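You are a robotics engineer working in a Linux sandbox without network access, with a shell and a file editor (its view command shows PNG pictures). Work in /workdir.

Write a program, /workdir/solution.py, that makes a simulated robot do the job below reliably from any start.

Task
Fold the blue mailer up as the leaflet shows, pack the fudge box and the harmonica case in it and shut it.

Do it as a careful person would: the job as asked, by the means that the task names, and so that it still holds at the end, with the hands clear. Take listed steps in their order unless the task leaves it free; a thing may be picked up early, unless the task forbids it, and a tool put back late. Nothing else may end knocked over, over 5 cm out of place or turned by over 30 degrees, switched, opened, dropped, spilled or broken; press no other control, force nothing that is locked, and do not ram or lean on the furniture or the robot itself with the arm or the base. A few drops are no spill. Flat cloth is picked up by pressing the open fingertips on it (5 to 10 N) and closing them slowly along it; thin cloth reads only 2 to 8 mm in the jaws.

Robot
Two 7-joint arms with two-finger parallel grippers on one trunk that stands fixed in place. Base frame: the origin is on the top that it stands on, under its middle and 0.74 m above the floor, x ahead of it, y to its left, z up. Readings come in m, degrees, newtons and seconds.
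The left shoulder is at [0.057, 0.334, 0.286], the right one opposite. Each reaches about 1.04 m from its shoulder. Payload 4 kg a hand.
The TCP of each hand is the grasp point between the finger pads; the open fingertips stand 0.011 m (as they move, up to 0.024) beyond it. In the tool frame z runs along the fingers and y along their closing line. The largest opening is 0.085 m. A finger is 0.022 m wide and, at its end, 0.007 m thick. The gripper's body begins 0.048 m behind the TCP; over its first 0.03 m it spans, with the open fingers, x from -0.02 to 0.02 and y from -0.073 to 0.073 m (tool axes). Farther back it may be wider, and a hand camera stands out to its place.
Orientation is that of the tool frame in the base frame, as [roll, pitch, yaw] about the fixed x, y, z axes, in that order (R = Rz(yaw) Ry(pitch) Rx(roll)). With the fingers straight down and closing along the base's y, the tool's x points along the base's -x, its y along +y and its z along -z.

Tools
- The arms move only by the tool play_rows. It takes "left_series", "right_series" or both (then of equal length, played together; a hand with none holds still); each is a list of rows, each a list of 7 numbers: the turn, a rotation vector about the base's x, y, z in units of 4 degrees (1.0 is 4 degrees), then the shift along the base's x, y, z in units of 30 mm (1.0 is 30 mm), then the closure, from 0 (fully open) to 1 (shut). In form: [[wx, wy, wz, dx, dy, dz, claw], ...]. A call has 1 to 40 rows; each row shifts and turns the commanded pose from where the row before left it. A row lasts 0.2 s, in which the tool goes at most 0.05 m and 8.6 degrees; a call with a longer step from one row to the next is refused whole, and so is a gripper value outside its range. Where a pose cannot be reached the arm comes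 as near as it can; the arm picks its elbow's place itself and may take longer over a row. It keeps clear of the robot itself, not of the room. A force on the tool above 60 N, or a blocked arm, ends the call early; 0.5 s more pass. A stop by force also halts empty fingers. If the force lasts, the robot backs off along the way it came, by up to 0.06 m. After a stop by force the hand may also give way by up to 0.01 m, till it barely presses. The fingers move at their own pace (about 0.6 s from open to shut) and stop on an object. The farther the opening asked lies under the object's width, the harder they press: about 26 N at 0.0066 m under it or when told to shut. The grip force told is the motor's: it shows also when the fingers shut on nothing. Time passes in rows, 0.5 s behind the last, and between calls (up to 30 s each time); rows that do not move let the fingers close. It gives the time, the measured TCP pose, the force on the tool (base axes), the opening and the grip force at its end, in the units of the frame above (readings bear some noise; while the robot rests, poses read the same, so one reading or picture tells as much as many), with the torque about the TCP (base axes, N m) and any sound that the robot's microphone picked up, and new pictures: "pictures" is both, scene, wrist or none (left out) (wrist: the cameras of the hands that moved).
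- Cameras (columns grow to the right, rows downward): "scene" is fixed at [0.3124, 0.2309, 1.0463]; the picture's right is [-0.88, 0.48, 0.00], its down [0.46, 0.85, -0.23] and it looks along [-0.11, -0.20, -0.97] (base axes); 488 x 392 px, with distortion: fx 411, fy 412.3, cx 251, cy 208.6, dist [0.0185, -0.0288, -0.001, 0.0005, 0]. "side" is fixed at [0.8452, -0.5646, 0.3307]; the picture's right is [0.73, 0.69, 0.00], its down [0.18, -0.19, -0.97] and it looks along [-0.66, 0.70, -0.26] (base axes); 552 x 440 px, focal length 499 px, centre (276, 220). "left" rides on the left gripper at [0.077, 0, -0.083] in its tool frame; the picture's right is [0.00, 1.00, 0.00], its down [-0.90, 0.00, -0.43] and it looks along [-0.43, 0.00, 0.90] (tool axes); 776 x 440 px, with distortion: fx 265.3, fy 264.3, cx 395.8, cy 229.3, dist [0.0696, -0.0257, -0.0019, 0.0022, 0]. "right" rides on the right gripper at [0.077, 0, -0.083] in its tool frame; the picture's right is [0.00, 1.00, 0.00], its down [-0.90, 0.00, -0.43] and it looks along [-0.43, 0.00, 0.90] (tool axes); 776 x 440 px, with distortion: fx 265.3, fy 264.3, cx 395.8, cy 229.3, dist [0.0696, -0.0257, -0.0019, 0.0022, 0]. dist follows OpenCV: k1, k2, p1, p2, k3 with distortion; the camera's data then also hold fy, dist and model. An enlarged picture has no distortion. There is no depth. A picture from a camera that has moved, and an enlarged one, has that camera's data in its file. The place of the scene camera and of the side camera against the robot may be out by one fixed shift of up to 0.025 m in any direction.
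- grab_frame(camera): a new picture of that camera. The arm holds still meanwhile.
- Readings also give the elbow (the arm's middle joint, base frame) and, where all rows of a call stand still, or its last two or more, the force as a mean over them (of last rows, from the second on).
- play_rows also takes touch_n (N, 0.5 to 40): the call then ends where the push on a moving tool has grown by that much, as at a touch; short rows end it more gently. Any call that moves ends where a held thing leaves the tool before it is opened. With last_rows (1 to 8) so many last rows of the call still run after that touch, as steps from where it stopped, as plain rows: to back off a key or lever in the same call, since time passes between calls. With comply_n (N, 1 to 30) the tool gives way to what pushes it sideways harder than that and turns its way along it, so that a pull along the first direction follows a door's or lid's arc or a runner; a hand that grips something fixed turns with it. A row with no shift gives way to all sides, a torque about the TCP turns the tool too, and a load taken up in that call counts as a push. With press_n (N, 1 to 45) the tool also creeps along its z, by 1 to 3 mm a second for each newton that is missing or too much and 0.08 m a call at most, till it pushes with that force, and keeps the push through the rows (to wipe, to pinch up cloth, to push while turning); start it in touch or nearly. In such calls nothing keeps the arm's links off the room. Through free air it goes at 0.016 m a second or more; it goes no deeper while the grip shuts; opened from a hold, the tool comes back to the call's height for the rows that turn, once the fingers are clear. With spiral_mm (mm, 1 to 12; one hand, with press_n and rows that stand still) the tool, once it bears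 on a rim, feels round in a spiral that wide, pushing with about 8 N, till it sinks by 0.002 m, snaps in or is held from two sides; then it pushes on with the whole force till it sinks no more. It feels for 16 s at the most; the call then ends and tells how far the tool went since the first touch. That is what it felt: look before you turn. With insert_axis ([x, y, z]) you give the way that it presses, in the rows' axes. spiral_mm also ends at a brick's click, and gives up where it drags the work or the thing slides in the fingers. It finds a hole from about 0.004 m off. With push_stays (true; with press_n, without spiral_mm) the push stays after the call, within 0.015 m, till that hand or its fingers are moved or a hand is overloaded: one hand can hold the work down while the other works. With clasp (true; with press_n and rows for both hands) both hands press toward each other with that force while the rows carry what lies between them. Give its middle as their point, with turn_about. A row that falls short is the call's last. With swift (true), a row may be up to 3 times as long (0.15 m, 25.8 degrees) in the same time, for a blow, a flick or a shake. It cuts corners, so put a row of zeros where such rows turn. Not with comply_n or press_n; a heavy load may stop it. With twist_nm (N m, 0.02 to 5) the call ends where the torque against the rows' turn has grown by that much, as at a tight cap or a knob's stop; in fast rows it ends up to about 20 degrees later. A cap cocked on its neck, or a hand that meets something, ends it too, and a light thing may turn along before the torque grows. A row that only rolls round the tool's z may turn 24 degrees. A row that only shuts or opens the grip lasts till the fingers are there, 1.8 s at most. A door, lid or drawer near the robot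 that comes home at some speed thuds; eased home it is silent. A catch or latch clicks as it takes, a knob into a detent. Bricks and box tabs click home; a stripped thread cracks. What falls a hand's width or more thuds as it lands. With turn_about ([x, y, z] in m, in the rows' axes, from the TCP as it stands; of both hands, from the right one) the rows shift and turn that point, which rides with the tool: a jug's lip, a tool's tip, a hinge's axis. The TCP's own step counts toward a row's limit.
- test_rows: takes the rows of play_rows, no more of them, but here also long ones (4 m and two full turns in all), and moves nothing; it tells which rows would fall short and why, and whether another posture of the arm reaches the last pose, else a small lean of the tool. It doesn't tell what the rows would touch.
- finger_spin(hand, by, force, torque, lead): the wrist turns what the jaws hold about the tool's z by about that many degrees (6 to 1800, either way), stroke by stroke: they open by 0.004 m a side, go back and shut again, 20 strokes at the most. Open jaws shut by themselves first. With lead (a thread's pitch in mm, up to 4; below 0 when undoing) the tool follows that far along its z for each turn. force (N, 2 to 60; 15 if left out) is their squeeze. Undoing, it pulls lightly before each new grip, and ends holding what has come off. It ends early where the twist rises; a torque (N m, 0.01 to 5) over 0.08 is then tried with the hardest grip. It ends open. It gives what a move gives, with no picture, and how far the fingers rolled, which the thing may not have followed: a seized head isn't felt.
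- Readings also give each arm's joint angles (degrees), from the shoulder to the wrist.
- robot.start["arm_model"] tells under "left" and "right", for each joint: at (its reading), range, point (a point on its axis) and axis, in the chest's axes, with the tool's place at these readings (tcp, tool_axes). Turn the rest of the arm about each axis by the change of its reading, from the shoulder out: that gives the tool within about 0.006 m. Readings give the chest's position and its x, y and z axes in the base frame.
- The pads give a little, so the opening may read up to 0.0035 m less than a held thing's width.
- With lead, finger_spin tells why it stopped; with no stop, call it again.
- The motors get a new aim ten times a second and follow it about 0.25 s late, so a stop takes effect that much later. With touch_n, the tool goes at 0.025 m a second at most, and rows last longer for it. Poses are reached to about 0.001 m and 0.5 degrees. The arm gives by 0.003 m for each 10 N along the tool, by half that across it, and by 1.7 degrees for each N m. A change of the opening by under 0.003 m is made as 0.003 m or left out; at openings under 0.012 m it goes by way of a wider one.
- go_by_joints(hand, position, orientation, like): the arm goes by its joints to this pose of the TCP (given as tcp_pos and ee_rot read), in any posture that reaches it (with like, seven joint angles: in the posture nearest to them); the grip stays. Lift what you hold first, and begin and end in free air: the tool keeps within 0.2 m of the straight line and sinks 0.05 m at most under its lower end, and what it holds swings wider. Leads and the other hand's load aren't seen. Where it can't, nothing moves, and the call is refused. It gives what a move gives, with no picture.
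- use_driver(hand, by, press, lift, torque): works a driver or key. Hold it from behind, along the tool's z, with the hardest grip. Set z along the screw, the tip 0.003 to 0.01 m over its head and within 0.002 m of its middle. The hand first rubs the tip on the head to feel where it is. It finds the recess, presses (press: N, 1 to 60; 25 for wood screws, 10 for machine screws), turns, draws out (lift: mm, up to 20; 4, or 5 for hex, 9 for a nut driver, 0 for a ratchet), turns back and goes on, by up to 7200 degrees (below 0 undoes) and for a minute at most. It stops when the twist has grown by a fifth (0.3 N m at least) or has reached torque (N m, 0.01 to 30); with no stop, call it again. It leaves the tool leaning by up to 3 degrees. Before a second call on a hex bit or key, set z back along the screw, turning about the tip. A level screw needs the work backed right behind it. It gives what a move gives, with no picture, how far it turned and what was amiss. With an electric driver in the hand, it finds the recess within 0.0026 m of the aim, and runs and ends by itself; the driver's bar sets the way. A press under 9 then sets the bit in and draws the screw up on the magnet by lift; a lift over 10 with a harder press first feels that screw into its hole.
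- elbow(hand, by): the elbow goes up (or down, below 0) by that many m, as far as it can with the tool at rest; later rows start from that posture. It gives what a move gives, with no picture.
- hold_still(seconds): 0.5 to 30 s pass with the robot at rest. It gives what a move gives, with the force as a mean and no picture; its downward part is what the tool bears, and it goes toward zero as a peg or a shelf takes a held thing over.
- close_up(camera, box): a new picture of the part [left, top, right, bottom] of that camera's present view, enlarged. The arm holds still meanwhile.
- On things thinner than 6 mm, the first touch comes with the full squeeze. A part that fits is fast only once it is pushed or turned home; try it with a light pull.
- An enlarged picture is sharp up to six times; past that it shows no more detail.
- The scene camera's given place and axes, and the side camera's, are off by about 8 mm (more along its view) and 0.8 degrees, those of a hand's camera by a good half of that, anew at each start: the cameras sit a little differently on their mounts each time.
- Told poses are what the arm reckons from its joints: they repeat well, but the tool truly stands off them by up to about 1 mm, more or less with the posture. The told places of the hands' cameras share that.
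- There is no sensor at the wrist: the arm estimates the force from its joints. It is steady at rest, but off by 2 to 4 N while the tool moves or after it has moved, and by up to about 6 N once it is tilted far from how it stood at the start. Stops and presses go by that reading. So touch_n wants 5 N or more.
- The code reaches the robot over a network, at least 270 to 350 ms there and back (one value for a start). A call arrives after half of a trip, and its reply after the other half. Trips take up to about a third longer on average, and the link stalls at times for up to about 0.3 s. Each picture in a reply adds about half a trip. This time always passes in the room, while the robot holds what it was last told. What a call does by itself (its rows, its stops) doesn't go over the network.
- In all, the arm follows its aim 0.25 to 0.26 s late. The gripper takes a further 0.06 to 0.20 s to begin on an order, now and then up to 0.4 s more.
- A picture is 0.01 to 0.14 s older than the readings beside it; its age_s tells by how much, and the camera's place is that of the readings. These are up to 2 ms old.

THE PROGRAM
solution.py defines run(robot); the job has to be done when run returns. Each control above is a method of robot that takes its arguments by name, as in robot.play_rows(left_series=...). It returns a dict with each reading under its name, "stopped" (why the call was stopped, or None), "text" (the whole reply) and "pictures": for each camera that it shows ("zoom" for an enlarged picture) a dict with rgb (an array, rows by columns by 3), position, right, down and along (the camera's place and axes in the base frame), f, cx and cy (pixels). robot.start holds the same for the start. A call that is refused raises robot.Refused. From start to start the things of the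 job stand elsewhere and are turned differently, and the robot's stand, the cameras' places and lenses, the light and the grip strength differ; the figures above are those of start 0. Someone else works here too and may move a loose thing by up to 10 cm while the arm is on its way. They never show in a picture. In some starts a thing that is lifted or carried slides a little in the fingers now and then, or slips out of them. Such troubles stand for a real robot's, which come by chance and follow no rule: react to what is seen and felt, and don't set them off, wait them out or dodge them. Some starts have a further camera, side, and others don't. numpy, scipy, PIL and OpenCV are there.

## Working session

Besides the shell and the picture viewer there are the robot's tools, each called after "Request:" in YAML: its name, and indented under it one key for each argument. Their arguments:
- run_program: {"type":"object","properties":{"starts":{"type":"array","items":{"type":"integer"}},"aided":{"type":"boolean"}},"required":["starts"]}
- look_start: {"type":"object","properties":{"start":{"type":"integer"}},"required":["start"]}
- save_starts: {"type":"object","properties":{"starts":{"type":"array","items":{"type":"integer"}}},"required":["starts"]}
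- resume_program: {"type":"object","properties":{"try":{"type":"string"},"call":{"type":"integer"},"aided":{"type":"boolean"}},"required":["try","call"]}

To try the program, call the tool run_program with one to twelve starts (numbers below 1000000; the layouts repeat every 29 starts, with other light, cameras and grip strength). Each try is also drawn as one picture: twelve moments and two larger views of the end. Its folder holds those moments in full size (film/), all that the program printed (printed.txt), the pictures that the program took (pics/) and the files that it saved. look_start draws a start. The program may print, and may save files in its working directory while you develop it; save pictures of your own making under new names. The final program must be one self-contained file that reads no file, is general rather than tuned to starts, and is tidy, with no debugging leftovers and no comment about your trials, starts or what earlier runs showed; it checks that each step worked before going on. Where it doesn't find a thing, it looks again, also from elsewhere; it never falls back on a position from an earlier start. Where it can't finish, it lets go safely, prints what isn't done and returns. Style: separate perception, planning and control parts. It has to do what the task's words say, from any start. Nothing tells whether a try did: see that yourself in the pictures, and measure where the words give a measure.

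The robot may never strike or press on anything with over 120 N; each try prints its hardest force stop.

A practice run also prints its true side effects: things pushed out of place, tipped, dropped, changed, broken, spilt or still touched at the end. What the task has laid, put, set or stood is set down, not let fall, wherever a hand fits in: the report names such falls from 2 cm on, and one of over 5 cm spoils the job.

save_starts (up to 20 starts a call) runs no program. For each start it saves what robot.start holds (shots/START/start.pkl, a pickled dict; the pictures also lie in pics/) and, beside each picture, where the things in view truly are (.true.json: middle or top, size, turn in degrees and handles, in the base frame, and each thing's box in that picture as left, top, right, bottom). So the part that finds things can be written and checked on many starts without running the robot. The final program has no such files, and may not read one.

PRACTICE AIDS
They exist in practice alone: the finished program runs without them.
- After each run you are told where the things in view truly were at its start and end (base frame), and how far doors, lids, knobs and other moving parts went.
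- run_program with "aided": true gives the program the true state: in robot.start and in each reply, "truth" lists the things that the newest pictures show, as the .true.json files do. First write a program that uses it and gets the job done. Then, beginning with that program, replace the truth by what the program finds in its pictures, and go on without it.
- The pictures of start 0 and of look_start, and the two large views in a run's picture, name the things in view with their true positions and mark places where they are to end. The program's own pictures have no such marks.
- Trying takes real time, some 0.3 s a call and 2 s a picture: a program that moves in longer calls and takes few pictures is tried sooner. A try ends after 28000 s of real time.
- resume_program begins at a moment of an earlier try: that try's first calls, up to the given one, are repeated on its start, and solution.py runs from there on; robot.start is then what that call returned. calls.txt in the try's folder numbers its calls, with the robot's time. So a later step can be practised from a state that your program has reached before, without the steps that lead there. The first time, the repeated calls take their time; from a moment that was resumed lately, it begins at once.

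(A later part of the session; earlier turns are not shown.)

```bash
cd /workdir; cat src/c_planning.py
```

```text
# ================================================================================================ planning
# The paths with which a hand takes hold of the mailer and lets it go, and the thickness that it pinches.
Hold = namedtuple("Hold", "take leave thickness", defaults=[None])
# A way of shifting an item. The yaw of its two places is the heading of the grip.
Way = namedtuple("Way", "hand stand lean place goal path")


def interpolate(hand, start, path):
    """The poses that the hand passes, one for each row. It never rolls across the last joint's stop."""
    def heading(pose):
        return bearing(pose.wrist() - SHOULDER[hand]) + pose.roll(hand)

    steps = []
    for goal in path:
        shift, widening = goal.p - start.p, goal.opening - start.opening
        spin = np.degrees(Rotation.from_matrix(goal.axes @ start.axes.T).as_rotvec())
        if abs(spin[2]) > 60 and abs(heading(goal) - heading(start) - spin[2]) > 180:
            spin -= 360 * unit(spin)
        count = max(np.linalg.norm(shift) / min(0.2 * goal.speed, 0.049), np.linalg.norm(spin) / 8.4,
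                    abs(widening) / min(0.2 * goal.speed, 0.03))
        count = max(1, int(np.ceil(count - 1e-6)))
        for part in np.arange(1, count + 1) / count:
            axes = Rotation.from_rotvec(np.radians(spin * part)).as_matrix() @ start.axes
            steps.append(Pose(start.p + shift * part, axes, start.opening + widening * part, speed=1.0))
        steps += steps[-1:] * round(goal.pause / 0.2)
        start = goal
    return steps


class Side:
    """Waypoints of one hand in the frame of a thing; for the right hand x is mirrored, so x points to the hand's own side."""

    def __init__(self, place, hand="left"):
        self.place, self.hand = place, hand
        self.axes = turn(UP, place[2]) @ np.diag([SIGN[hand], 1.0, 1.0])

    def points(self, points):
        return on_table(self.place, np.multiply(points, (SIGN[self.hand], 1, 1)))

    def patch(self, xs, ys, z=0):
        return self.points(level_grid(np.linspace(*xs, 6), np.linspace(*ys, 6), z))

    def at(self, p, camera=FRONT, forward=0.0, outward=0.0, opening=0.0, finger=None, speed=200, pause=0.0):
        """The tool points down with its camera toward `camera`, and its wrist leans forward and outward by these angles.
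        At p is the middle of the fingertips, or the pad's edge of the finger on side `finger`. Lengths are in mm."""
        lean = turn(OUT, forward) @ turn(BACK, outward)
        z, x = self.axes @ lean @ -UP, self.axes @ lean @ camera
        axes = np.column_stack([x, np.cross(z, x), z])
        offset = vec(0, 0, tip_reach(opening * MM))
        if finger is not None:
            offset[1] = np.sign(axes[:, 1] @ self.axes @ finger) * opening * MM / 2
        return Pose(self.points(p) - axes @ offset, axes, opening * MM, speed * MM, pause)


def hand_beside(place):
    return "left" if place[1] > 0 else "right"


# ---- where the hands wait and look from
def survey_pose(hand, number=0):
    """High over the table: 0, 1 and 2 look at its middle in different ways, 3 at its far end on this side."""
    side = Side(vec(0.27, 0, 90), hand)
    return (side.at((140, 0, 340), forward=10, opening=85), side.at((160, 20, 240), IN, opening=85), over_flap(side),
            side.at((520, 50, 260), compass(-45), opening=85))[number]


def aside(hand):
    return Side(vec(0.27, 0, 90), hand).at((650, 0, 300), compass(-45), opening=85)


def waiting(side):
    return side.at((180, -70, 200), forward=10, opening=85)


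def over_flap(side):
    return side.at((135, 0, 200), OUT, opening=85)


def before_flap(side):
    return side.at((200, -130, 150), compass(-45), opening=85)


# ---- where the work is done
def work_place(edge):
    """Between the arms and well before the post, with most of the base on the table."""
    return vec(min(0.27, edge - 0.02), 0.01, 90)


def rim_margin(place, edge):
    """How far the rim of the front wall lies inside the table's edge, where the finger lifts it."""
    return edge - on_table(place, (40, FRONT_OUTLINE[0][1], 0))[0]


def opening_place(edge):
    """Where the front wall is lifted: with its rim well on the table or clear beyond it."""
    place = work_place(edge)
    margin = rim_margin(place, edge)
    return place + vec(margin - (min(margin, -0.028) if margin < 0.005 else max(margin, 0.038)), 0, 0)


def is_ready(place, edge):
    return is_near(place, opening_place(edge), 0.025, 10) and not -0.015 < rim_margin(place, edge) < 0.025


def drawn_out(place):
    """So far forward that the lid is out from under the post."""
    return vec(0.34, *place[1:])


class Room:
    """The part of the table that the blank and the fingers pass over on the way from one place to the work place."""
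    STEP, ORIGIN = 0.002, vec(-0.4, -0.8)

    def __init__(self, place, edge):
        ready, work = opening_place(edge), work_place(edge)
        stops = [place, vec(*ready[:2], place[2]), ready, work, drawn_out(work)]
        shapes = [on_table(between, BLANK) for start, end in zip(stops, stops[1:]) for between in np.linspace(start, end, 20)]
        shapes += [on_table(work, [(-x, -y, 0), (x, -y, 0), (x, y, 0), (-x, y, 0)]) for x, y in ((250, 60), (175, 120))]
        free = np.ones((600, 800), np.uint8)
        for shape in shapes:
            cv2.fillPoly(free, [self.cells(shape)[:, ::-1].copy()], 0)
        self.distance = cv2.distanceTransform(free, cv2.DIST_L2, 5) * self.STEP

    def cells(self, points):
        return np.clip(np.round((points[..., :2] - self.ORIGIN) / self.STEP), 0, (599, 799)).astype(np.int32)

    def gap(self, item, place):
        top = level_grid(np.linspace(-0.5, 0.5, 13) * item.length, np.linspace(-0.5, 0.5, 3) * item.width, 0)
        return self.distance[tuple(self.cells(on_table(place, top)).reshape(-1, 2).T)].min()


def parking_places(hand, edge):
    """Places before this hand's column, about lengthwise toward it, the handiest first."""
    for y, twist in itertools.product((0.32, 0.35, 0.38, 0.41), (0, 25, -25)):
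        place = vec(min(0.265, edge - 0.045), SIGN[hand] * y, 0)
        yield vec(*place[:2], bearing(place - SHOULDER[hand]) + twist)


def staging_place(side):
    """Beside the box, far enough from the shoulder for an upright grip."""
    return vec(*side.points((170, 2, 0))[:2], side.place[2] - 90)


# ---- holding the mailer
def press(side, spot, force=35, high=0.12, **stance):
    """Comes down on the card and bears on it."""
    pose = side.at((*spot, CARD), **stance)
    return [pose.at_height(high), pose.at_height(0.012), pose.at_height(0.002 - force / STIFFNESS, speed=0.04, pause=0.2)]


def press_hold(side, spot, **stance):
    path = press(side, spot, **stance)
    return Hold(path, [path[0], waiting(side)])


def hold_base(side):
    return press_hold(side, (0, 38), force=32, camera=BACK, forward=-12, opening=85)


def hold_flap(side):
    return press_hold(side, (202, 15), forward=15)


def hold_flap_root(side):
    return press_hold(side, (100, 12), high=0.1, forward=15, opening=60)


def hold_between_ears(side):
    """Like hold_flap_root, but it leaves the front wall room to be bent far over."""
    stance = dict(forward=6, opening=60)
    way = [side.at(p, **stance) for p in ((140, -10, 130), (95, 0, 100), (95, 0, 30), (95, 24, 20))]
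    return Hold(way + press(side, (95, 24), high=0.02, **stance), way[::-1] + [waiting(side)])


def hold_ears(side):
    """Draws each ear in, which sets its wall upright, then pinches both and bears down."""
    def at(y, z, opening, x=85.5, **pace):
        return side.at((x, y, z), forward=22, opening=opening, **pace)

    grip = dict(speed=100, pause=0.8)
    back = [at(20, 110, 50, 90), at(20, 28, 50, 90), at(20, 28, 0, **grip), at(13, 12, 0, speed=40, pause=0.8), at(13, 12, 30, **grip)]
    front = [at(-12, 28, 30), at(-12, 28, 0, **grip), at(-4, 12, 0, speed=40, pause=0.8), at(-4, 12, 30, **grip)]
    both = [at(6, 12, 30, speed=60, pause=0.6), at(6, 12, 0, **grip), at(6, -3, 0, speed=40)]
    return Hold(back + front + both, [at(6, 8, 0, pause=0.6), at(6, 8, 30, **grip), at(6, 108, 30)], CARD)


def hold_side_wall(side):
    def at(y, z, opening, **pace):
        return side.at((85, y, z), forward=24, opening=opening, **pace)

    return Hold([side.at((110, -60, 130), forward=24, opening=35), at(-28, 85, 35), at(-8, 44, 35, speed=80),
                 at(-8, 44, 0, speed=60, pause=0.6), at(-8, 39, 0, speed=30)],
                [at(-8, 43, 0), at(-8, 43, 35, speed=80, pause=0.6), at(-30, 90, 35), side.at((140, -70, 140), forward=25), waiting(side)],
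                3 * CARD)


def slide_box(hand, place, goal):
    """Takes the box along by the side wall that this hand pinches."""
    stops = np.linspace(place, place + vec(*(goal - place)[:2], wrap(goal[2] - place[2])), 4)
    return [hold_side_wall(Side(stop, hand)).take[-1].shifted(0.004 * UP, speed=0.05, pause=0.2) for stop in stops]


def hold_rim(side):
    """Bears on the side wall's top, clear of the closing lid."""
    def at(z, **pace):
        return side.at((92, 8, z), compass(-30), forward=30, outward=20, **pace)

    return Hold([at(120), at(78), at(60, speed=30)], [at(78, speed=60), at(120), waiting(side)])


def drag(place, edge):
    """For each hand that takes part, the paths down onto the flat blank and on with it toward the opening place.
    Fingertips slip on card for about half the way, so they aim beyond it. Turning takes both hands."""
    goal = opening_place(edge)
    error = vec(*(goal - place)[:2], wrap(goal[2] - place[2]))
    far = np.hypot(*error[:2]) > 0.03
    stroke = 1.7 * error * (1, 1, 0 if far else 1)
    stroke /= max(1, np.hypot(*stroke[:2]) / 0.15, abs(stroke[2]) / 35)
    paths = {}
    for hand in [OTHER[hand_beside(place)]] if far else HANDS:
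        spot = (0 if far else 105, max(0, (goal[0] - edge) / MM + 55))
        poses = [press(Side(place + part * stroke, hand), spot, force=14, high=0.06, forward=10) for part in np.linspace(-0.25, 0.75, 5)]
        paths[hand] = poses[0], [down.shifted(speed=0.06) for _, _, down in poses[1:]] + [poses[-1][-1], poses[-1][0]]
    return paths


# ---- front and back wall
def lift_front(side):
    """One finger bears against the front wall's rim and takes it up along its arc."""
    def rim(angle, radius, dz=0, **pace):
        return side.at((40, -54 - radius * cos(angle), radius * sin(angle) + dz), OUT, forward=6, opening=55, finger=FRONT, **pace)

    return ([rim(0, 72, 60), rim(0, 72, 12, pause=0.6), rim(0, 72, -2.5, speed=30), rim(0, 57, -2.5, speed=20)]
            + [rim(angle, 57, dz, speed=40) for angle, dz in ((5, -2.5), (15, -2), (30, -2))]
            + [rim(50, 57, -2, speed=40, pause=1.0), rim(35, 62), rim(25, 80), rim(25, 80, 50)])


def bend_front(side, farthest, pause):
    """The shut fingers get behind the raised front wall and bend it over."""
    def at(angle, radius=50, dz=0, **pace):
        return side.at((30, -62 - radius * cos(angle), radius * sin(angle) + 1 + dz), forward=20, **pace)

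    over = [at(angle, radius, speed=55) for angle, radius in ((20, 58), (35, 54), (50, 52), (70, 50), (90, 50), (105, 50), (120, 50), (130, 50))]
    rest = 0.5 * farthest - 10
    back = [at(angle, 52, speed=80) for angle in np.linspace(farthest - 10, rest, 5)]
    return [at(20, 85, 50), at(9, 80), at(9, 68, pause=0.6)] + over + [at(farthest, speed=30, pause=pause)] + back + [at(rest, 52, 70)]


def front_grip(side, opening=0, lean=0, up=38, tilt=0, **pace):
    """Pinches the front wall `up` mm above its foot, while the base is tilted about the back wall's crease."""
    p = (45, 54 - 108 * cos(tilt) - up * sin(lean), 108 * sin(tilt) + up * cos(lean) + 1.5)
    return side.at(p, OUT, forward=lean, opening=opening, **pace)


def pinch_front(side):
    return [front_grip(side, 45, 25, 100), front_grip(side, 45, 25, speed=80), front_grip(side, 20, 25, speed=60),
            front_grip(side, 0, 25, speed=50, pause=0.6), front_grip(side, 0, 8)]


def hold_back_wall(side):
    stance = dict(camera=BACK, forward=-10)
    return Hold([side.at((65, 108, 40), **stance)] + press(side, (65, 108), force=30, high=0.03, **stance),
                [side.at((65, 108, 30), **stance), side.at((85, 108, 150), BACK), side.at((200, 0, 180), IN, forward=15)])


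def swing_base(side):
    """The lid lies under the post, so the back wall is creased by swinging the base up against it."""
    up = [front_grip(side, lean=lean, tilt=tilt, speed=80) for tilt, lean in ((10, 5), (20, 0), (30, 0), (45, 0), (60, 0), (75, 0), (86, 0))]
    return up + [front_grip(side, tilt=99, speed=40, pause=4.4)] + [front_grip(side, tilt=tilt, speed=80) for tilt in (85, 70, 55)]


def free_lid(side):
    """Draws the blank forward till the lid springs up, and lays it back."""
    far = Side(drawn_out(side.place), side.hand)
    return ([front_grip(far, tilt=tilt, speed=100) for tilt in (55, 40, 25, 12)]
            + [front_grip(side, tilt=8, speed=80), front_grip(side, lean=10, speed=50)])


def leave_front(side):
    return [front_grip(side, 0, 30), front_grip(side, 50, 40, speed=60, pause=0.2), front_grip(side, 50, 40, 100)]


def bend_back(side):
    """The shut fingers get behind the lid, follow it down to the back wall and bend that far over."""
    def at(angle, radius=None, dz=0, **pace):
        y, z = (226 * cos(angle), 226 * sin(angle) - 22) if radius is None else (radius * cos(angle), radius * sin(angle))
        return side.at((50, 66 + y, z + dz), compass(-45), **pace)

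    way = [at(angle, speed=80) for angle in (60, 75, 90)]
    way += [at(angle, radius, speed=80) for angle, radius in ((105, 204), (120, 200), (132, 190), (133, 120), (132, 60))]
    return ([side.at((60, -40, 230), compass(-45), forward=10), at(50, dz=70), at(35, dz=85), at(35, pause=0.6), at(45, speed=80)]
            + way + [at(140, 58, speed=40), at(147, 56, speed=30, pause=4.4)]
            + [pose.shifted(speed=0.1) for pose in way[:1:-1]] + [at(70), at(70, dz=70), side.at((80, -60, 270), compass(-45), forward=10)])


# ---- ears and side walls
def bend_front_ear(side):
    def at(fold, z=9, radius=39, **pace):
        p = (85 + radius * cos(fold) + 11 * sin(fold), -56 + radius * sin(fold) - 11 * cos(fold), z)
        return side.at(p, compass(90 + max(fold, 10)), (24 if fold < 90 else 16) * cos(fold), 18 * sin(max(fold, 0)), **pace)

    return ([side.at((140, -100, 100), IN, forward=20), at(-60, 85, 55), at(-60, 9, 55), at(-30)]
            + [at(fold, speed=60) for fold in (0, 20, 45, 70, 95, 120, 135)] + [at(148, speed=40, pause=3.8)]
            + [at(fold, speed=80) for fold in (135, 120, 95, 65)] + [at(65, 110, pause=0.4)])


def bend_back_ear(side):
    def at(p, lean, **pace):
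        return side.at(p, compass(-45), 0.75 * lean, 0.6 * lean, **pace)

    def ear(fold, lean, z, **pace):
        return at((85 + 39 * cos(fold) + 11 * sin(fold), 59 - 39 * sin(fold) + 11 * cos(fold), z), lean, **pace)

    way = ((0, 42, 28), (20, 40, 28), (45, 35, 28), (70, 30, 31), (95, 22, 31), (115, 20, 28), (130, 18, 17))
    back = ((130, 18, 16), (115, 20, 28), (95, 22, 32), (70, 25, 32))
    return ([at((150, -20, 110), 25), at((165, 40, 60), 38), at((158, 100, 28), 42), at((118, 100, 28), 42, speed=60, pause=0.6)]
            + [ear(*stop, speed=60) for stop in way] + [ear(148, 15, 10, speed=40, pause=3.8)]
            + [ear(*stop, speed=80) for stop in back] + [at((130, 10, 35), 25), at((140, 0, 100), 15)])


def raise_side_wall(side):
    """Lifts the inner wall by its rim, pinches it and pulls the outer wall upright with it."""
    def at(x, z, opening=55, finger=OUT, forward=10, outward=0, **pace):
        return side.at((x, -3, z), FRONT, forward, outward, opening, finger, **pace)

    def rim(angle, radius, dz=0, **pace):
        return at(158 + radius * cos(angle), radius * sin(angle) + dz, forward=12, outward=5, **pace)

    def held(angle, opening=0, **pace):
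        return at(88.2 + 71.5 * cos(angle), 44 + 64 * sin(angle), opening, None, **pace)

    return ([at(200, 120), rim(0, 75, 60), rim(0, 75).at_height(0.008), rim(0, 75, speed=30).at_height(-0.0025),
             rim(0, 58, speed=20).at_height(-0.0025, pause=0.6)]
            + [rim(angle, radius, speed=40) for angle, radius in ((5, 58), (15, 58), (30, 58), (50, 59))]
            + [rim(65, 61, speed=40, pause=1.0), rim(50, 70, speed=80), rim(35, 80), rim(25, 80, -24, pause=0.8)]
            + [rim(angle, 66, -22, speed=50) for angle in (27, 37, 50, 70)]
            + [at(162, 44, speed=50, pause=0.8), at(162, 44, 14, speed=60), held(0, speed=40, pause=0.8)],
            [held(angle, speed=60) for angle in (15, 30, 45, 60, 75)]
            + [held(89, speed=40, pause=2.8), held(70, speed=80), held(55, speed=80), held(55, 30, pause=0.8), at(140, 130, 30, None, speed=80)])


def roll_side_wall(side):
    """The inner finger sweeps the inner wall over the ears and down; the outer one keeps the outer wall upright."""
    def at(x, z, opening, y=28, forward=36, speed=60, pause=0.0):
        return side.at((x, y, z), forward=forward, opening=opening, finger=IN, speed=speed, pause=pause)

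    return [at(180, 135, 30, 0, 15, 200), at(180, 92, 30, 10, speed=200), at(140, 95, 40), at(105, 102, 55), at(80, 99, 65),
            at(62, 84, 65, pause=0.8), at(59, 72, 65), at(58, 58, 65, pause=0.8), at(58, 54, 32, speed=30, pause=0.4), at(58, 40, 32, speed=40),
            at(60, 27, 30, speed=40, pause=0.8), astride(side, 22, 16, 20), astride(side, 14, 16, 20)]


def astride(side, z, opening, speed=100, pause=0.0):
    """The fingers on both faces of the rolled wall; between them the links bear on its top."""
    return side.at((84, 28, z), forward=36, opening=opening, speed=speed, pause=pause)


def leave_side_wall(side):
    return [astride(side, 22, 0, pause=0.6), astride(side, 22, 30, 200, 0.8), side.at((84, 8, 122), forward=36, opening=30)]


# ---- lid
def on_lid(angle, distance, behind=0.0):
    """y and z of a point of the lid, which is upright at 0 degrees and shut at 90."""
    return LID_HINGE + distance * vec(-sin(angle), cos(angle)) + behind * vec(cos(angle), sin(angle))


def on_tuck(angle, fold, distance, behind=0.0):
    return on_lid(angle, LID_DEPTH) + on_lid(angle + fold, distance, behind) - LID_HINGE


def bend_wing(side):
    def at(p, forward, outward, **pace):
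        return side.at(p, compass(-45), forward, outward, **pace)

    def wing(fold, lid, forward, outward, **pace):
        p = (77 + 42 * cos(fold) + 11 * sin(fold), *on_lid(lid, 50, 11 * cos(fold) - 42 * sin(fold)))
        return at(p, forward, outward, **pace)

    way = ((0, 0, 28, 25), (20, 8, 28, 25), (45, 8, 28, 23), (70, 4, 28, 20), (95, 0, 30, 18), (120, -4, 32, 16), (145, -8, 32, 15))
    return ([at((165, 0, 130), 28, 22), at((165, 85, 120), 28, 25), at((122, 85, 118), 28, 25, speed=80, pause=0.6)]
            + [wing(*stop, speed=60) for stop in way] + [wing(176, -20, 32, 15, speed=40, pause=3.8)]
            + [wing(*stop, speed=80) for stop in way[:2:-1]] + [at((140, -30, 130), 28, 15)])


def crease_tuck(side):
    """The path to the pinch on the tuck, and the one that bends it over while the lid leans back."""
    def at(lid, fold, opening=0, distance=25, **pace):
        return side.at((35, *on_tuck(lid, fold, distance)), IN, lid + fold, 15, opening, **pace)

    return ([side.at((120, -10, 260), compass(-120), forward=10, opening=60), at(-8, 0, 60, 90), at(-8, 0, 60, speed=80),
             at(-8, 0, speed=60, pause=0.6)],
            [at(lid, fold, speed=60) for lid, fold in np.linspace((-8, 0), (-42, 108), 9)[1:]] + [at(-42, 108, pause=3.8)]
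            + [at(lid, fold, speed=80) for lid, fold in np.linspace((-42, 108), (-24, 62), 4)[1:]]
            + [at(-24, 62, 40, speed=80, pause=0.6), at(-24, 62, 40, 90), side.at((170, -40, 240), forward=15, opening=40)])


def close_lid(side):
    """One finger brings the lid down; the other bends the tuck under and leads it in behind the front wall."""
    def one(lid, distance, forward=0, opening=85, dz=0, **pace):
        y, z = on_lid(lid, distance, CARD / 2)
        return side.at((28, y, z + dz), IN, forward, 12, opening, BACK, **pace)

    def both(lid, fold, distance, down_tuck, speed):
        span = on_lid(lid, distance, CARD / 2) - on_tuck(lid, fold, down_tuck, CARD / 2)
        return one(lid, distance, bearing(span), np.linalg.norm(span), speed=speed)

    return ([side.at((120, -10, 260), compass(-120), opening=85), one(-38, 112, dz=80), one(-38, 112, speed=80, pause=0.6)]
            + [one(lid, distance, speed=80) for lid, distance in ((-20, 95), (0, 92), (15, 90), (30, 88))]
            + [one(42, 86, -8, speed=60), one(52, 84, -10, speed=60), one(52, 84, -10, 55, speed=60, pause=0.8)]
            + [both(52, *stop, 40) for stop in ((68, 80, 40), (85, 72, 40), (100, 65, 39), (110, 62, 38))]
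            + [both(52, 110, 62, 38, 40).shifted(pause=0.8)]
            + [both(*stop, 30) for stop in ((57, 109, 62, 34), (63, 107, 63, 28), (71, 103, 66, 21))]
            + [both(71, 103, 66, 21, 30).shifted(pause=0.8), one(73, 68, 10, 65, speed=40), one(78, 78, 5, 75, speed=40),
               one(84, 85, 0, 75, speed=40), one(90, 85, 0, 75, -2, speed=20, pause=3.8), one(90, 85, 0, 75, 15, speed=30),
               one(90, 85, 0, 75, 90), waiting(side)])


def push_back(side, distance):
    """The open fingers push the shut box toward the robot by its front wall."""
    def at(y, z, **pace):
        return side.at((0, y, z), forward=25, opening=85, **pace)

    return [at(-130, 150), at(-100, 18), at(-78, 18, speed=60), at(distance / MM - 70, 18, speed=30, pause=0.4), at(-100, 18), at(-130, 150)]


# ---- the items
def item_grip(item, place, lean, gap=-6, dz=0, back=0, **pace):
    """Fingers on the item's long sides, `gap` mm wider than it; the wrist leans toward the item's heading."""
    pose = Side(place).at((0, 0, 3 + 11 * sin(lean) + dz if lean else 12 + dz), OUT, outward=lean, opening=item.width + gap, **pace)
    return pose.shifted(-pose.axes[:, 2] * back * MM, pause=pose.pause)


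def over_item(item, place, lean):
    return item_grip(item, place, lean, 22, back=110)


def carry(item, place, goal, lean, edge):
    """Low over the table, round the column of the arm on that side."""
    column = SHOULDER[hand_beside(goal)]

    def polar(place):
        offset = place[:2] - column[:2]
        return vec(np.linalg.norm(offset), bearing(offset), place[2])

    start, end = polar(place), polar(goal)
    end[2] = start[2] + end[1] - start[1] + wrap(end[2] - end[1] - start[2] + start[1])
    way = []
    for radius, angle, yaw in np.linspace(start, end, 9):
        x, y, _ = column + radius * compass(angle)
        way.append(vec(min(x, max(edge - 0.03, place[0], goal[0])), y, yaw))
    return [item_grip(item, where, lean, dz=15, speed=80) for where in way]


def item_balls(item, place):
    reach = (item.length - item.width) / 2 + 5
    return rod(*on_table(place, [(-reach, 0, 0), (reach, 0, 0)]), (item.width / 2 + 3) * MM)


def box_balls(place):
    """The room that the folded box takes with its lid open."""
    lines = [(68, y, 48, 23) for y in (-35, -12, 12, 35)] + [(50, 50, 110, 45), (50, 85, 160, 45), (45, 80, 200, 45)]
    return np.vstack([rod(*on_table(place, [(-x, y, z), (x, y, z)]), radius * MM) for x, y, z, radius in lines])


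def is_passable(hand, poses, obstacles):
    for pose in poses:
        elbow = pose.elbow(hand)
        balls = np.vstack([pose.balls(), rod(elbow, pose.wrist(), 0.048), rod(elbow, (elbow + SHOULDER[hand]) / 2, 0.05)])
        gap = np.min(cdist(balls[:, :3], obstacles[:, :3]) - balls[:, 3:] - obstacles[:, 3])
        if gap < 0.006 or not 0.258 < np.linalg.norm(pose.wrist() - SHOULDER[hand]) < 0.715 or abs(pose.roll(hand)) > 150:
            return False
    return True


def arm_balls(hand, pose):
    return np.vstack([rod(SHOULDER[hand], pose.elbow(hand), 0.06), rod(pose.elbow(hand), pose.wrist(), 0.06), pose.balls()])


def ways_to_shift(stands, item, place, goal, edge, obstacles):
    """The ways in which the item can be taken to the goal, the most upright grips first.
    `stands` has for each hand that may do it the poses of both hands beforehand."""
    for lean, hand, turns in itertools.product(range(0, 49, 3), stands, itertools.product((0, 180), repeat=2)):
        here, there = (vec(*where[:2], wrap(where[2] + half_turn)) for where, half_turn in zip((place, goal), turns))
        path = [over_item(item, here, lean), item_grip(item, here, lean, 22), *carry(item, here, there, lean, edge),
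                item_grip(item, there, lean), over_item(item, there, lean)]
        around = np.vstack([obstacles, arm_balls(OTHER[hand], stands[hand][OTHER[hand]])])
        if is_passable(hand, path, around) and is_passable(hand, interpolate(hand, stands[hand][hand], path[:1]), around):
            yield Way(hand, stands[hand], lean, here, there, path)


def into_box(side, item, place, depth):
    """The paths that bring the item over the box, down into it till the fingertips are at height `depth`, and the hand out again."""
    def at(z, y=0, gap=-6, **pace):
        return side.at((0, y, z), IN, opening=item.width + gap, **pace)

    return ([item_grip(item, place, 0, dz=103, speed=100), side.at((110, -25, 115), compass(-120), opening=item.width - 6, speed=100),
             at(115, -20, speed=100), at(80, -6, speed=80)],
            [at(depth + 8, speed=60), at(depth, speed=30)],
            [at(depth, gap=4, speed=40, pause=0.8), at(80, -6, 4, speed=80), at(120, -30, 4), waiting(side)])
```

```bash
cd /workdir; cat src/d_control.py src/e_job.py
```

```text
# ================================================================================================ control
class Hands:
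    """Plays waypoints on both arms and keeps track of what they were last told."""

    def __init__(self, robot):
        self.robot, self.reply, self.sounds = robot, robot.start, ""
        self.aim = {hand: self.measured(hand) for hand in HANDS}

    def measured(self, hand):
        axes = Rotation.from_euler("xyz", self.reply[hand + "_ee_rot"], degrees=True).as_matrix()
        return Pose(self.reply[hand + "_tcp_pos"], axes, float(np.clip(self.reply[hand + "_opening"], 0, MAX_OPENING)))

    def opening(self, hand):
        return self.reply[hand + "_opening"] / MM

    def force(self, hand):
        return np.array(self.reply[hand + "_ft_force"], float)

    def elbow(self, hand):
        return np.array(self.reply[hand + "_elbow"], float)

    def resync(self):
        """A call that ends early leaves both arms aimed at where they stand."""
        for hand in HANDS:
            self.aim[hand] = self.measured(hand).shifted(opening=self.aim[hand].opening)

    @staticmethod
    def rows(poses):
        return [[*(np.degrees(Rotation.from_matrix(after.axes @ before.axes.T).as_rotvec()) / 4).tolist(),
                 *((after.p - before.p) / 0.03).tolist(), float(np.clip(1 - after.opening / MAX_OPENING, 0, 1))]
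                for before, after in zip(poses, poses[1:])]

    def can_play(self, hand, path):
        poses = [self.aim[hand]] + interpolate(hand, self.aim[hand], [pose.shifted(speed=1.0) for pose in path])
        picks = np.unique(np.linspace(0, len(poses) - 1, 41).round().astype(int))
        reply = self.robot.test_rows(**{hand + "_series": self.rows([poses[k] for k in picks])})
        return "short by" not in reply["text"]

    def paired(self, paths):
        """Equally many steps for both hands. A hand without a path gets steps too, so that it keeps any push."""
        steps = {hand: interpolate(hand, self.aim[hand], paths[hand] or [self.aim[hand]]) for hand in HANDS}
        count = max(len(poses) for poses in steps.values())
        return {hand: poses + poses[-1:] * (count - len(poses)) for hand, poses in steps.items()}

    def move(self, left=(), right=(), carrying=False, **options):
        """Plays a path on either hand or both. Returns whether a touch that was asked for ended it."""
        steps, self.sounds = self.paired({"left": left, "right": right}), ""
        while steps["left"]:
            played = min(len(steps["left"]), 40)
            series = {hand + "_series": self.rows([self.aim[hand]] + steps[hand][:played]) for hand in HANDS}
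            self.reply = self.robot.play_rows(**series, **options)
            self.sounds += " ".join(re.findall(r"heard: (.*)", self.reply["text"])) + " "
            self.aim = {hand: steps[hand][played - 1].shifted(speed=0.2) for hand in HANDS}
            stopped = self.reply["stopped"] or ("out of reach" if "out of reach" in self.reply["text"] else "")
            if not stopped:
                steps = {hand: poses[played:] for hand, poses in steps.items()}
                continue
            self.resync()
            if "as was asked" in stopped:
                return True
            require("left the tool" in stopped and not carrying, stopped.split(";")[0])
            row = re.search(r"row (\d+)", stopped)
            played = min(int(row.group(1)), played) if row else played
            steps = self.paired({hand: poses[played - 1:] for hand, poses in steps.items()})
        return False

    def move_one(self, hand, path, **options):
        return self.move(**{hand: path}, **options)

    def go_by_joints(self, hand, goal):
        """Brings the arm to the pose with its elbow up."""
        heading = bearing(goal.wrist() - SHOULDER[hand])
        self.reply = self.robot.go_by_joints(
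            hand=hand, position=goal.p.tolist(), like=[-heading, 5, 0, 100, 0, 80, -goal.roll(hand)],
            orientation=Rotation.from_matrix(goal.axes).as_euler("xyz", degrees=True).tolist())
        self.resync()
        require(not self.reply["stopped"], "the arm was stopped")
        self.aim[hand] = goal.shifted(opening=self.aim[hand].opening)


# ================================================================================================ the job
class Job:
    """The steps in the leaflet's order. Each one checks its result and raises Trouble if that is not there."""

    def __init__(self, robot):
        self.robot = robot
        self.hands = Hands(robot)
        self.eyes = Eyes(robot, self.hands)
        self.place = self.edge = None       # of the mailer; x of the table's front edge
        self.items = {}                     # where each item was last seen
        self.holds = {}                     # for each hand that holds the mailer: its plan and the path to let go
        self.carried = {}                   # the item that a hand has taken

    def steps(self):
        return [("laying the blank ready", self.lay_ready), ("lifting the front wall", self.open_front),
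                ("creasing the back wall", self.crease_back), ("standing the back wall up", self.stand_back),
                ("standing the front wall up", self.stand_front),
                *((f"turning in the {hand} ears", lambda hand=hand: self.turn_ears(hand)) for hand in HANDS),
                *((f"rolling in the {hand} side wall", lambda hand=hand: self.fold_side(hand)) for hand in HANDS),
                *((f"turning in the {hand} lid wing", lambda hand=hand: self.turn_wing(hand)) for hand in HANDS),
                ("creasing the tuck", self.bend_tuck),
                ("packing the fudge box", lambda: self.pack(FUDGE, 24)),
                ("packing the harmonica case", lambda: self.pack(HARMONICA, 37)),
                ("shutting the lid", self.shut), ("pushing the box back from the table's edge", self.secure)]

    def run(self):
        steps = self.steps()
        for number, (name, step) in enumerate(steps):
            if not self.attempt(name, step):
                print("Not done: " + ", ".join(name for name, _ in steps[number:]) + ".")
                return

    def attempt(self, name, step, tries=4):
        for number in range(tries):
            try:
                if number and self.place is not None:
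                    self.locate_anew()
                step()
                return True
            except (Trouble, self.robot.Refused) as trouble:
                print(f"Trouble in {name}: {trouble}")
                self.withdraw()
        return False

    # ---- hands
    def side(self, hand):
        return Side(self.place, hand)

    def hold(self, hand, plan):
        """This hand holds the mailer as `plan` says; then the other one lets go."""
        if hand not in self.holds or self.holds[hand][0] is not plan:
            self.let_go(hand)
            take, leave, thickness = plan(self.side(hand))
            self.hands.move_one(hand, take)
            if thickness:
                self.require_pinch(hand, "the wall", thickness)
            self.holds[hand] = plan, leave
        self.let_go(OTHER[hand])

    def let_go(self, hand):
        if hand in self.holds:
            self.hands.move_one(hand, self.holds.pop(hand)[1])

    def is_pinching(self, hand, thickness):
        return -1.2 - thickness / 15 < self.hands.opening(hand) - thickness < 4.5

    def require_pinch(self, hand, what, thickness=CARD):
        require(self.is_pinching(hand, thickness), f"{what} is not between the fingers")

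    def withdraw(self):
        """Sets down what is carried, opens both hands and takes them up and away."""
        self.holds.clear()
        for hand in HANDS:
            try:
                item = self.carried.pop(hand, None)
                if item and self.is_pinching(hand, item.width):
                    self.hands.move_one(hand, [self.hands.aim[hand].at_height(0.002, speed=0.05)], touch_n=10)
                here = self.hands.measured(hand)
                wide = min(item.width * MM + 0.008 if item else here.opening + 0.025, MAX_OPENING)
                self.hands.move_one(hand, [here.shifted(opening=wide, pause=0.6), here.shifted(UP * max(0.02, 0.24 - here.p[2]), opening=wide, speed=0.08)])
                self.hands.move_one(hand, [survey_pose(hand)])
            except (Trouble, self.robot.Refused) as trouble:
                print(f"Trouble in withdrawing the {hand} hand: {trouble}")

    # ---- looking
    def look(self, hand, pose):
        self.hands.move_one(hand, [pose])
        return self.eyes.view(hand)

    def look_with_both(self, pose_of):
        self.hands.move(*([pose_of(hand)] for hand in HANDS))
        return [self.eyes.view(hand) for hand in HANDS]

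    def settle(self, place, share, least=0.45):
        require(share > least, "the mailer is not where it was")
        self.place = place

    def locate(self, sights, reach=0.024, least=0.45):
        rough = search_near(sights, self.place, reach)
        place, share = fit_place(sights, rough, 0.006)
        self.settle(place, share if is_near(place, rough, 0.02, 8) else 0, least)

    def locate_by_flap(self, hand):
        view = self.look(hand, over_flap(self.side(hand)))
        self.locate([(view, flat_edges(FLAP_OUTLINE, [SIGN[hand]]))])
        return view

    def locate_box(self):
        views = self.look_with_both(lambda hand: waiting(self.side(hand)))
        self.locate([(view, box_edges(view, self.place)) for view in views], 0.04)
        return views

    def ready_box(self):
        """Lets go of the folded box and finds it. If it has left the work place, slides it back by a side wall."""
        for hand in HANDS:
            self.let_go(hand)
        self.locate_box()
        goal = work_place(self.edge)
        if not is_near(self.place, goal, 0.025, 8):
            hand = hand_beside(self.place)
            self.hold(hand, hold_side_wall)
            self.hands.move_one(hand, slide_box(hand, self.place, goal))
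            self.place = goal
            self.holds[hand] = None, hold_side_wall(self.side(hand)).leave
            self.let_go(hand)
            self.locate_box()

    def locate_anew(self):
        """Searches widely for the mailer, however far it is folded."""
        views = self.look_with_both(survey_pose)
        self.locate([(view, edges) for view in views for edges in (flat_edges(FLAP_OUTLINE), box_edges(view, self.place))], 0.12, 0.2)

    def require_bare(self, view, points, what):
        require(view.blue_share(points) < 0.3, f"{what} has not stayed up")

    def find_blank(self, views, calibrate=False):
        sights = [(view, flat_edges(HALF_BLANK)) for view in views]
        rough, _ = fit_place(sights, search_blank(views), 0.02)
        self.settle(*fit_place(sights, rough, 0.016, calibrate))

    def find_items(self, items, views=()):
        """Looks from one place after another till all these items are seen on the table."""
        looks = [lambda: list(views)] + [lambda number=number: self.look_with_both(lambda hand: survey_pose(hand, number)) for number in (0, 1, 0, 3, 0)]
        for look in looks + [lambda: [self.eyes.view("scene")]]:
            views = look()
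            for item in list(items) if views else ():
                place = find_item(views, item, ((self.edge - 0.05) / 2, 0), ((self.edge + 0.05) / 2, 0.56))
                if place is not None:
                    self.items[item] = place
                    items = [other for other in items if other != item]
            if not items:
                return
        raise Trouble(f"the {items[0].name} is not to be seen")

    # ---- making ready
    def survey(self):
        """Finds the flat blank. Seeing it in several ways also tells how each camera sits on its hand."""
        views = [view for number in (2, 0, 1) for view in self.look_with_both(lambda hand: survey_pose(hand, number))]
        self.find_blank(views, calibrate=True)
        return views[2:]

    def take_stock(self):
        for hand in sorted(HANDS, key=lambda hand: SIGN[hand] * self.hands.aim[hand].p[1]):
            self.hands.go_by_joints(hand, survey_pose(hand))
        views = self.survey()
        self.edge = table_edge(views[2:])
        self.find_items(ITEMS, views)

    def lay_ready(self):
        """Takes the items out of the way and slides the blank to where both hands can work on it."""
        self.take_stock()
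        for _ in range(20):
            room, ready = Room(self.place, self.edge), is_ready(self.place, self.edge)
            hindering = [item for item in ITEMS if room.gap(item, self.items[item]) < 0.008 or ready and not self.is_handy(item)]
            if hindering:
                self.park(hindering[0], room)
            elif ready:
                self.survey()
                self.hold_blank()
                return
            else:
                self.slide_blank()
            self.find_blank(self.look_with_both(survey_pose))
        raise Trouble("the blank does not come to its place")

    def hold_blank(self):
        self.hands.move(*([before_flap(self.side(hand))] for hand in HANDS))
        self.hold("right", hold_base)
        self.locate([(self.eyes.view("left"), flat_edges(HALF_BLANK))])

    def slide_blank(self):
        paths = drag(self.place, self.edge)
        self.hands.move(**{hand: paths[hand][0][:1] if hand in paths else [aside(hand)] for hand in HANDS})
        self.hands.move(**{hand: down[1:] for hand, (down, _) in paths.items()})
        self.hands.move(**{hand: on + [survey_pose(hand)] for hand, (_, on) in paths.items()})

    def ways(self, item, goal, stands, obstacles=STAND):
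        others = [item_balls(other, place) for other, place in self.items.items() if other != item]
        return ways_to_shift(stands, item, self.items[item], goal, self.edge, np.vstack([obstacles, *others]))

    def ways_to_stage(self, item, box):
        hand = hand_beside(self.items[item])
        stands = {hand: {hand: waiting(Side(box, hand)), OTHER[hand]: aside(OTHER[hand])}}
        return self.ways(item, staging_place(Side(box, hand)), stands, np.vstack([STAND, box_balls(box)]))

    def is_handy(self, item):
        """Whether the item can be fetched with ease from where it lies once the box stands."""
        way = next(self.ways_to_stage(item, work_place(self.edge)), None)
        return way is not None and way.lean <= 30

    def park(self, item, room):
        hand = hand_beside(self.items[item])
        goals = [place for place in parking_places(hand, self.edge) if room.gap(item, place) > 0.015]
        require(goals, f"there is no room for the {item.name}")
        stands = {each: {each: survey_pose(each), OTHER[each]: aside(OTHER[each])} for each in (hand, OTHER[hand])}
        self.shift(item, lambda: (way for goal in goals for way in self.ways(item, goal, stands)))

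    # ---- the items
    def sight_item(self, hand, item, place, lean):
        """A close look from right over the item, and from higher up if need be. Returns its place, with the heading kept."""
        for back in (110, 190):
            seen = find_item([self.look(hand, item_grip(item, place, lean, 22, back=back))], item, place[:2], (0.11, 0.11))
            if seen is not None:
                self.items[item] = aligned(seen, place)
                return self.items[item]
        self.hands.move_one(hand, [survey_pose(hand)])
        self.find_items([item])
        raise Trouble(f"the {item.name} is not where it was")

    def grip_item(self, hand, item, place, lean):
        del self.items[item]
        self.hands.move_one(hand, [over_item(item, place, lean), item_grip(item, place, lean, 22, back=28)])
        require(not self.hands.move_one(hand, [item_grip(item, place, lean, 22, speed=25)], touch_n=12), f"the fingers met the {item.name}")
        self.hands.move_one(hand, [item_grip(item, place, lean, speed=60, pause=0.6)])
        self.require_pinch(hand, f"the {item.name}", item.width)
        self.carried[hand] = item

    def shift(self, item, ways):
        """Sets the item down at another place on the table, in the first of the `ways` that the arm can go."""
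        for _ in range(3):
            way = next((way for way in ways() if self.try_way(way)), None)
            require(way is not None, f"the {item.name} cannot be reached")
            place = self.sight_item(way.hand, item, way.place, way.lean)
            if is_near(place, way.place, 0.008, 5):
                break
        hand, lean, goal = way.hand, way.lean, way.goal
        self.grip_item(hand, item, place, lean)
        self.hands.move_one(hand, carry(item, place, goal, lean, self.edge), carrying=True)
        self.hands.move_one(hand, [item_grip(item, goal, lean, speed=25)], carrying=True, touch_n=10)
        here = self.hands.aim[hand]
        self.hands.move_one(hand, [here.shifted(opening=(item.width + 22) * MM, speed=0.06, pause=0.4), over_item(item, goal, lean)])
        self.items[self.carried.pop(hand)] = goal
        self.hands.move_one(hand, [way.stand[hand]])

    def try_way(self, way):
        for hand in (OTHER[way.hand], way.hand):
            if np.linalg.norm(self.hands.aim[hand].p - way.stand[hand].p) > 0.005:
                self.hands.move_one(hand, [way.stand[hand]])
        return self.hands.can_play(way.hand, way.path)

    def pack(self, item, depth):
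        """Lays the item in the box, with the fingertips `depth` mm over the table."""
        self.ready_box()
        if item not in self.items:
            if self.is_packed("right", item):
                return
            self.find_items([item])
        hand = hand_beside(self.items[item])
        side = self.side(hand)
        if not is_near(aligned(self.items[item], staging_place(side)), staging_place(side), 0.015, 15):
            self.shift(item, lambda: self.ways_to_stage(item, self.place))
        place = self.sight_item(hand, item, staging_place(side), 0)
        require(is_near(place, staging_place(side), 0.025, 25), f"the {item.name} has been moved")
        self.grip_item(hand, item, place, 0)
        over, down, away = into_box(side, item, place, depth)
        self.hands.move_one(hand, over + down, carrying=True)
        self.hands.move_one(hand, away)
        del self.carried[hand]
        require(self.is_packed(hand, item), f"the {item.name} is not in the box")

    def is_packed(self, hand, item):
        """Looks into the box from several places, as the item may glare."""
        side = self.side(hand)
        views = (self.look(hand, side.at((x, y, 230), opening=85, forward=-8)) for x, y in ((0, -10), (35, -40), (-35, -40)))
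        packed = any(share_inside(view, item, self.place) > 0.15 for view in views)
        self.hands.move_one(hand, [waiting(side)])
        return packed

    # ---- folding
    def open_front(self):
        if not self.holds:
            self.hold_blank()
        side = self.side("left")
        self.hands.move(left=lift_front(side) + bend_front(side, 130, 0.8))
        self.require_bare(self.look("left", before_flap(side)), side.patch((30, 80), (-114, -102)), "the front wall")

    def crease_back(self):
        self.hold("right", hold_base)
        self.hands.move(left=pinch_front(self.side("left")))
        self.require_pinch("left", "the front wall")
        del self.holds["right"]
        self.hands.move(right=[self.hands.aim["right"].shifted(0.03 * UP)])
        self.place = work_place(self.edge)
        side = self.side("left")
        take, leave, _ = hold_back_wall(self.side("right"))
        self.hands.move(left=[front_grip(side, lean=8, speed=60)], right=take[:1])
        self.hands.move(right=take[1:])
        self.hands.move(left=swing_base(side))
        self.require_pinch("left", "the front wall")
        self.hands.move(right=leave)
        self.hands.move(left=free_lid(side))
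        self.hold("right", hold_flap)
        self.hands.move(left=leave_front(side))
        self.require_bare(self.locate_by_flap("left"), side.patch((112, 128), (170, 192)), "the lid")

    def stand_back(self):
        self.hold("right", hold_flap)
        side = self.side("left")
        self.hands.move(left=bend_back(side))
        self.require_bare(self.locate_by_flap("left"), side.patch((88, 110), (92, 98)), "the back wall")

    def stand_front(self):
        self.hold("right", hold_between_ears)
        side = self.side("left")
        self.hands.move(left=[side.at((120, -140, 150), forward=20)] + bend_front(side, 149, 4.4))
        self.require_bare(self.locate_by_flap("left"), side.patch((88, 110), (-101, -95)), "the front wall")

    def turn_ears(self, hand):
        self.hold(OTHER[hand], hold_between_ears if hand == "left" else hold_flap_root)
        self.locate_by_flap(hand)
        side = self.side(hand)
        self.hands.move_one(hand, [waiting(side)] + bend_front_ear(side) + bend_back_ear(side))
        view = self.locate_by_flap(hand)
        for name, ys in (("front", (-74, -64)), ("back", (64, 74))):
            self.require_bare(view, side.patch((98, 114), ys), f"the {name} ear")

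    def brace(self):
        """The right hand sets the front and back wall upright by their ears and keeps them so."""
        if not self.holds:
            self.locate_by_flap("left")
            self.hold("left", hold_flap_root)
            self.locate_by_flap("right")
        before = self.side("right").points(EARS_MEET)
        self.hold("right", hold_ears)
        self.locate_by_flap("left")
        require(abs(self.side("right").points(EARS_MEET) - before)[0] < 0.006, "the mailer has slipped in the hold")

    def fold_side(self, hand):
        if hand == "left":
            self.brace()
        else:
            if "left" not in self.holds:
                self.locate_by_flap("right")
                self.hold("left", hold_side_wall)
            self.let_go("right")
            self.locate_by_flap("right")
        side = self.side(hand)
        to_pinch, upright = raise_side_wall(side)
        self.hands.move_one(hand, to_pinch)
        self.require_pinch(hand, "the inner wall")
        self.hands.move_one(hand, upright + roll_side_wall(side))
        self.seat(side)

    def seat(self, side):
        """Squeezes the rolled wall, bears down on it and lets it spring open under that load, till both tabs click into their slots."""
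        hand, clicks = side.hand, self.hands.sounds.count("click")
        for push in (34, 34, 38, 42, 46, 46):
            self.hands.move_one(hand, [astride(side, 14, 14, 30), astride(side, 14, 0, pause=0.8)])
            clicks += self.hands.sounds.count("click")
            z = 14 - np.clip((push - self.hands.force(hand)[2]) / 2.3, 4, 15)
            self.hands.move_one(hand, [astride(side, z, 0, 25, pause=0.4), astride(side, z - 1, 13, pause=0.8)])
            clicks += self.hands.sounds.count("click")
            if clicks >= 2:
                self.hands.move_one(hand, [astride(side, z + 2, 13), astride(side, z + 2, 0, pause=0.8)])
                self.holds[hand] = None, leave_side_wall(side)
                return
        raise Trouble("the tabs have not clicked")

    def turn_wing(self, hand):
        if hand == "left" or not self.holds:
            self.ready_box()
        self.hold(OTHER[hand], hold_side_wall)
        side = self.side(hand)
        self.hands.move_one(hand, bend_wing(side))
        self.require_bare(self.look(hand, over_flap(side)), side.patch((108, 124), (66, 74), 125), "the wing")
        self.hands.move_one(hand, [waiting(side)])

    def bend_tuck(self):
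        if not self.holds:
            self.ready_box()
        self.hold("left", hold_side_wall)
        to_pinch, over = crease_tuck(self.side("right"))
        self.hands.move(right=to_pinch)
        self.require_pinch("right", "the tuck")
        self.hands.move(right=over)

    def shut(self):
        self.ready_box()
        self.hold("left", hold_rim)
        self.hands.move(right=close_lid(self.side("right")))
        self.let_go("left")
        self.robot.hold_still(seconds=3)
        require(max(stray_blue(view, self.place) for view in self.locate_box()) < 0.03, "the lid has not stayed shut")

    def secure(self):
        overhang = on_table(self.place, (0, BOX[0, 1], 0))[0] - self.edge
        if overhang > 0:
            self.hands.move(left=[Side(self.place).at((260, -70, 220), forward=10, opening=85)],
                            right=push_back(self.side("right"), overhang + 0.01))
            self.place = self.place - vec(overhang + 0.01, 0, 0)
            self.locate_box()


def run(robot):
    Job(robot).run()
```

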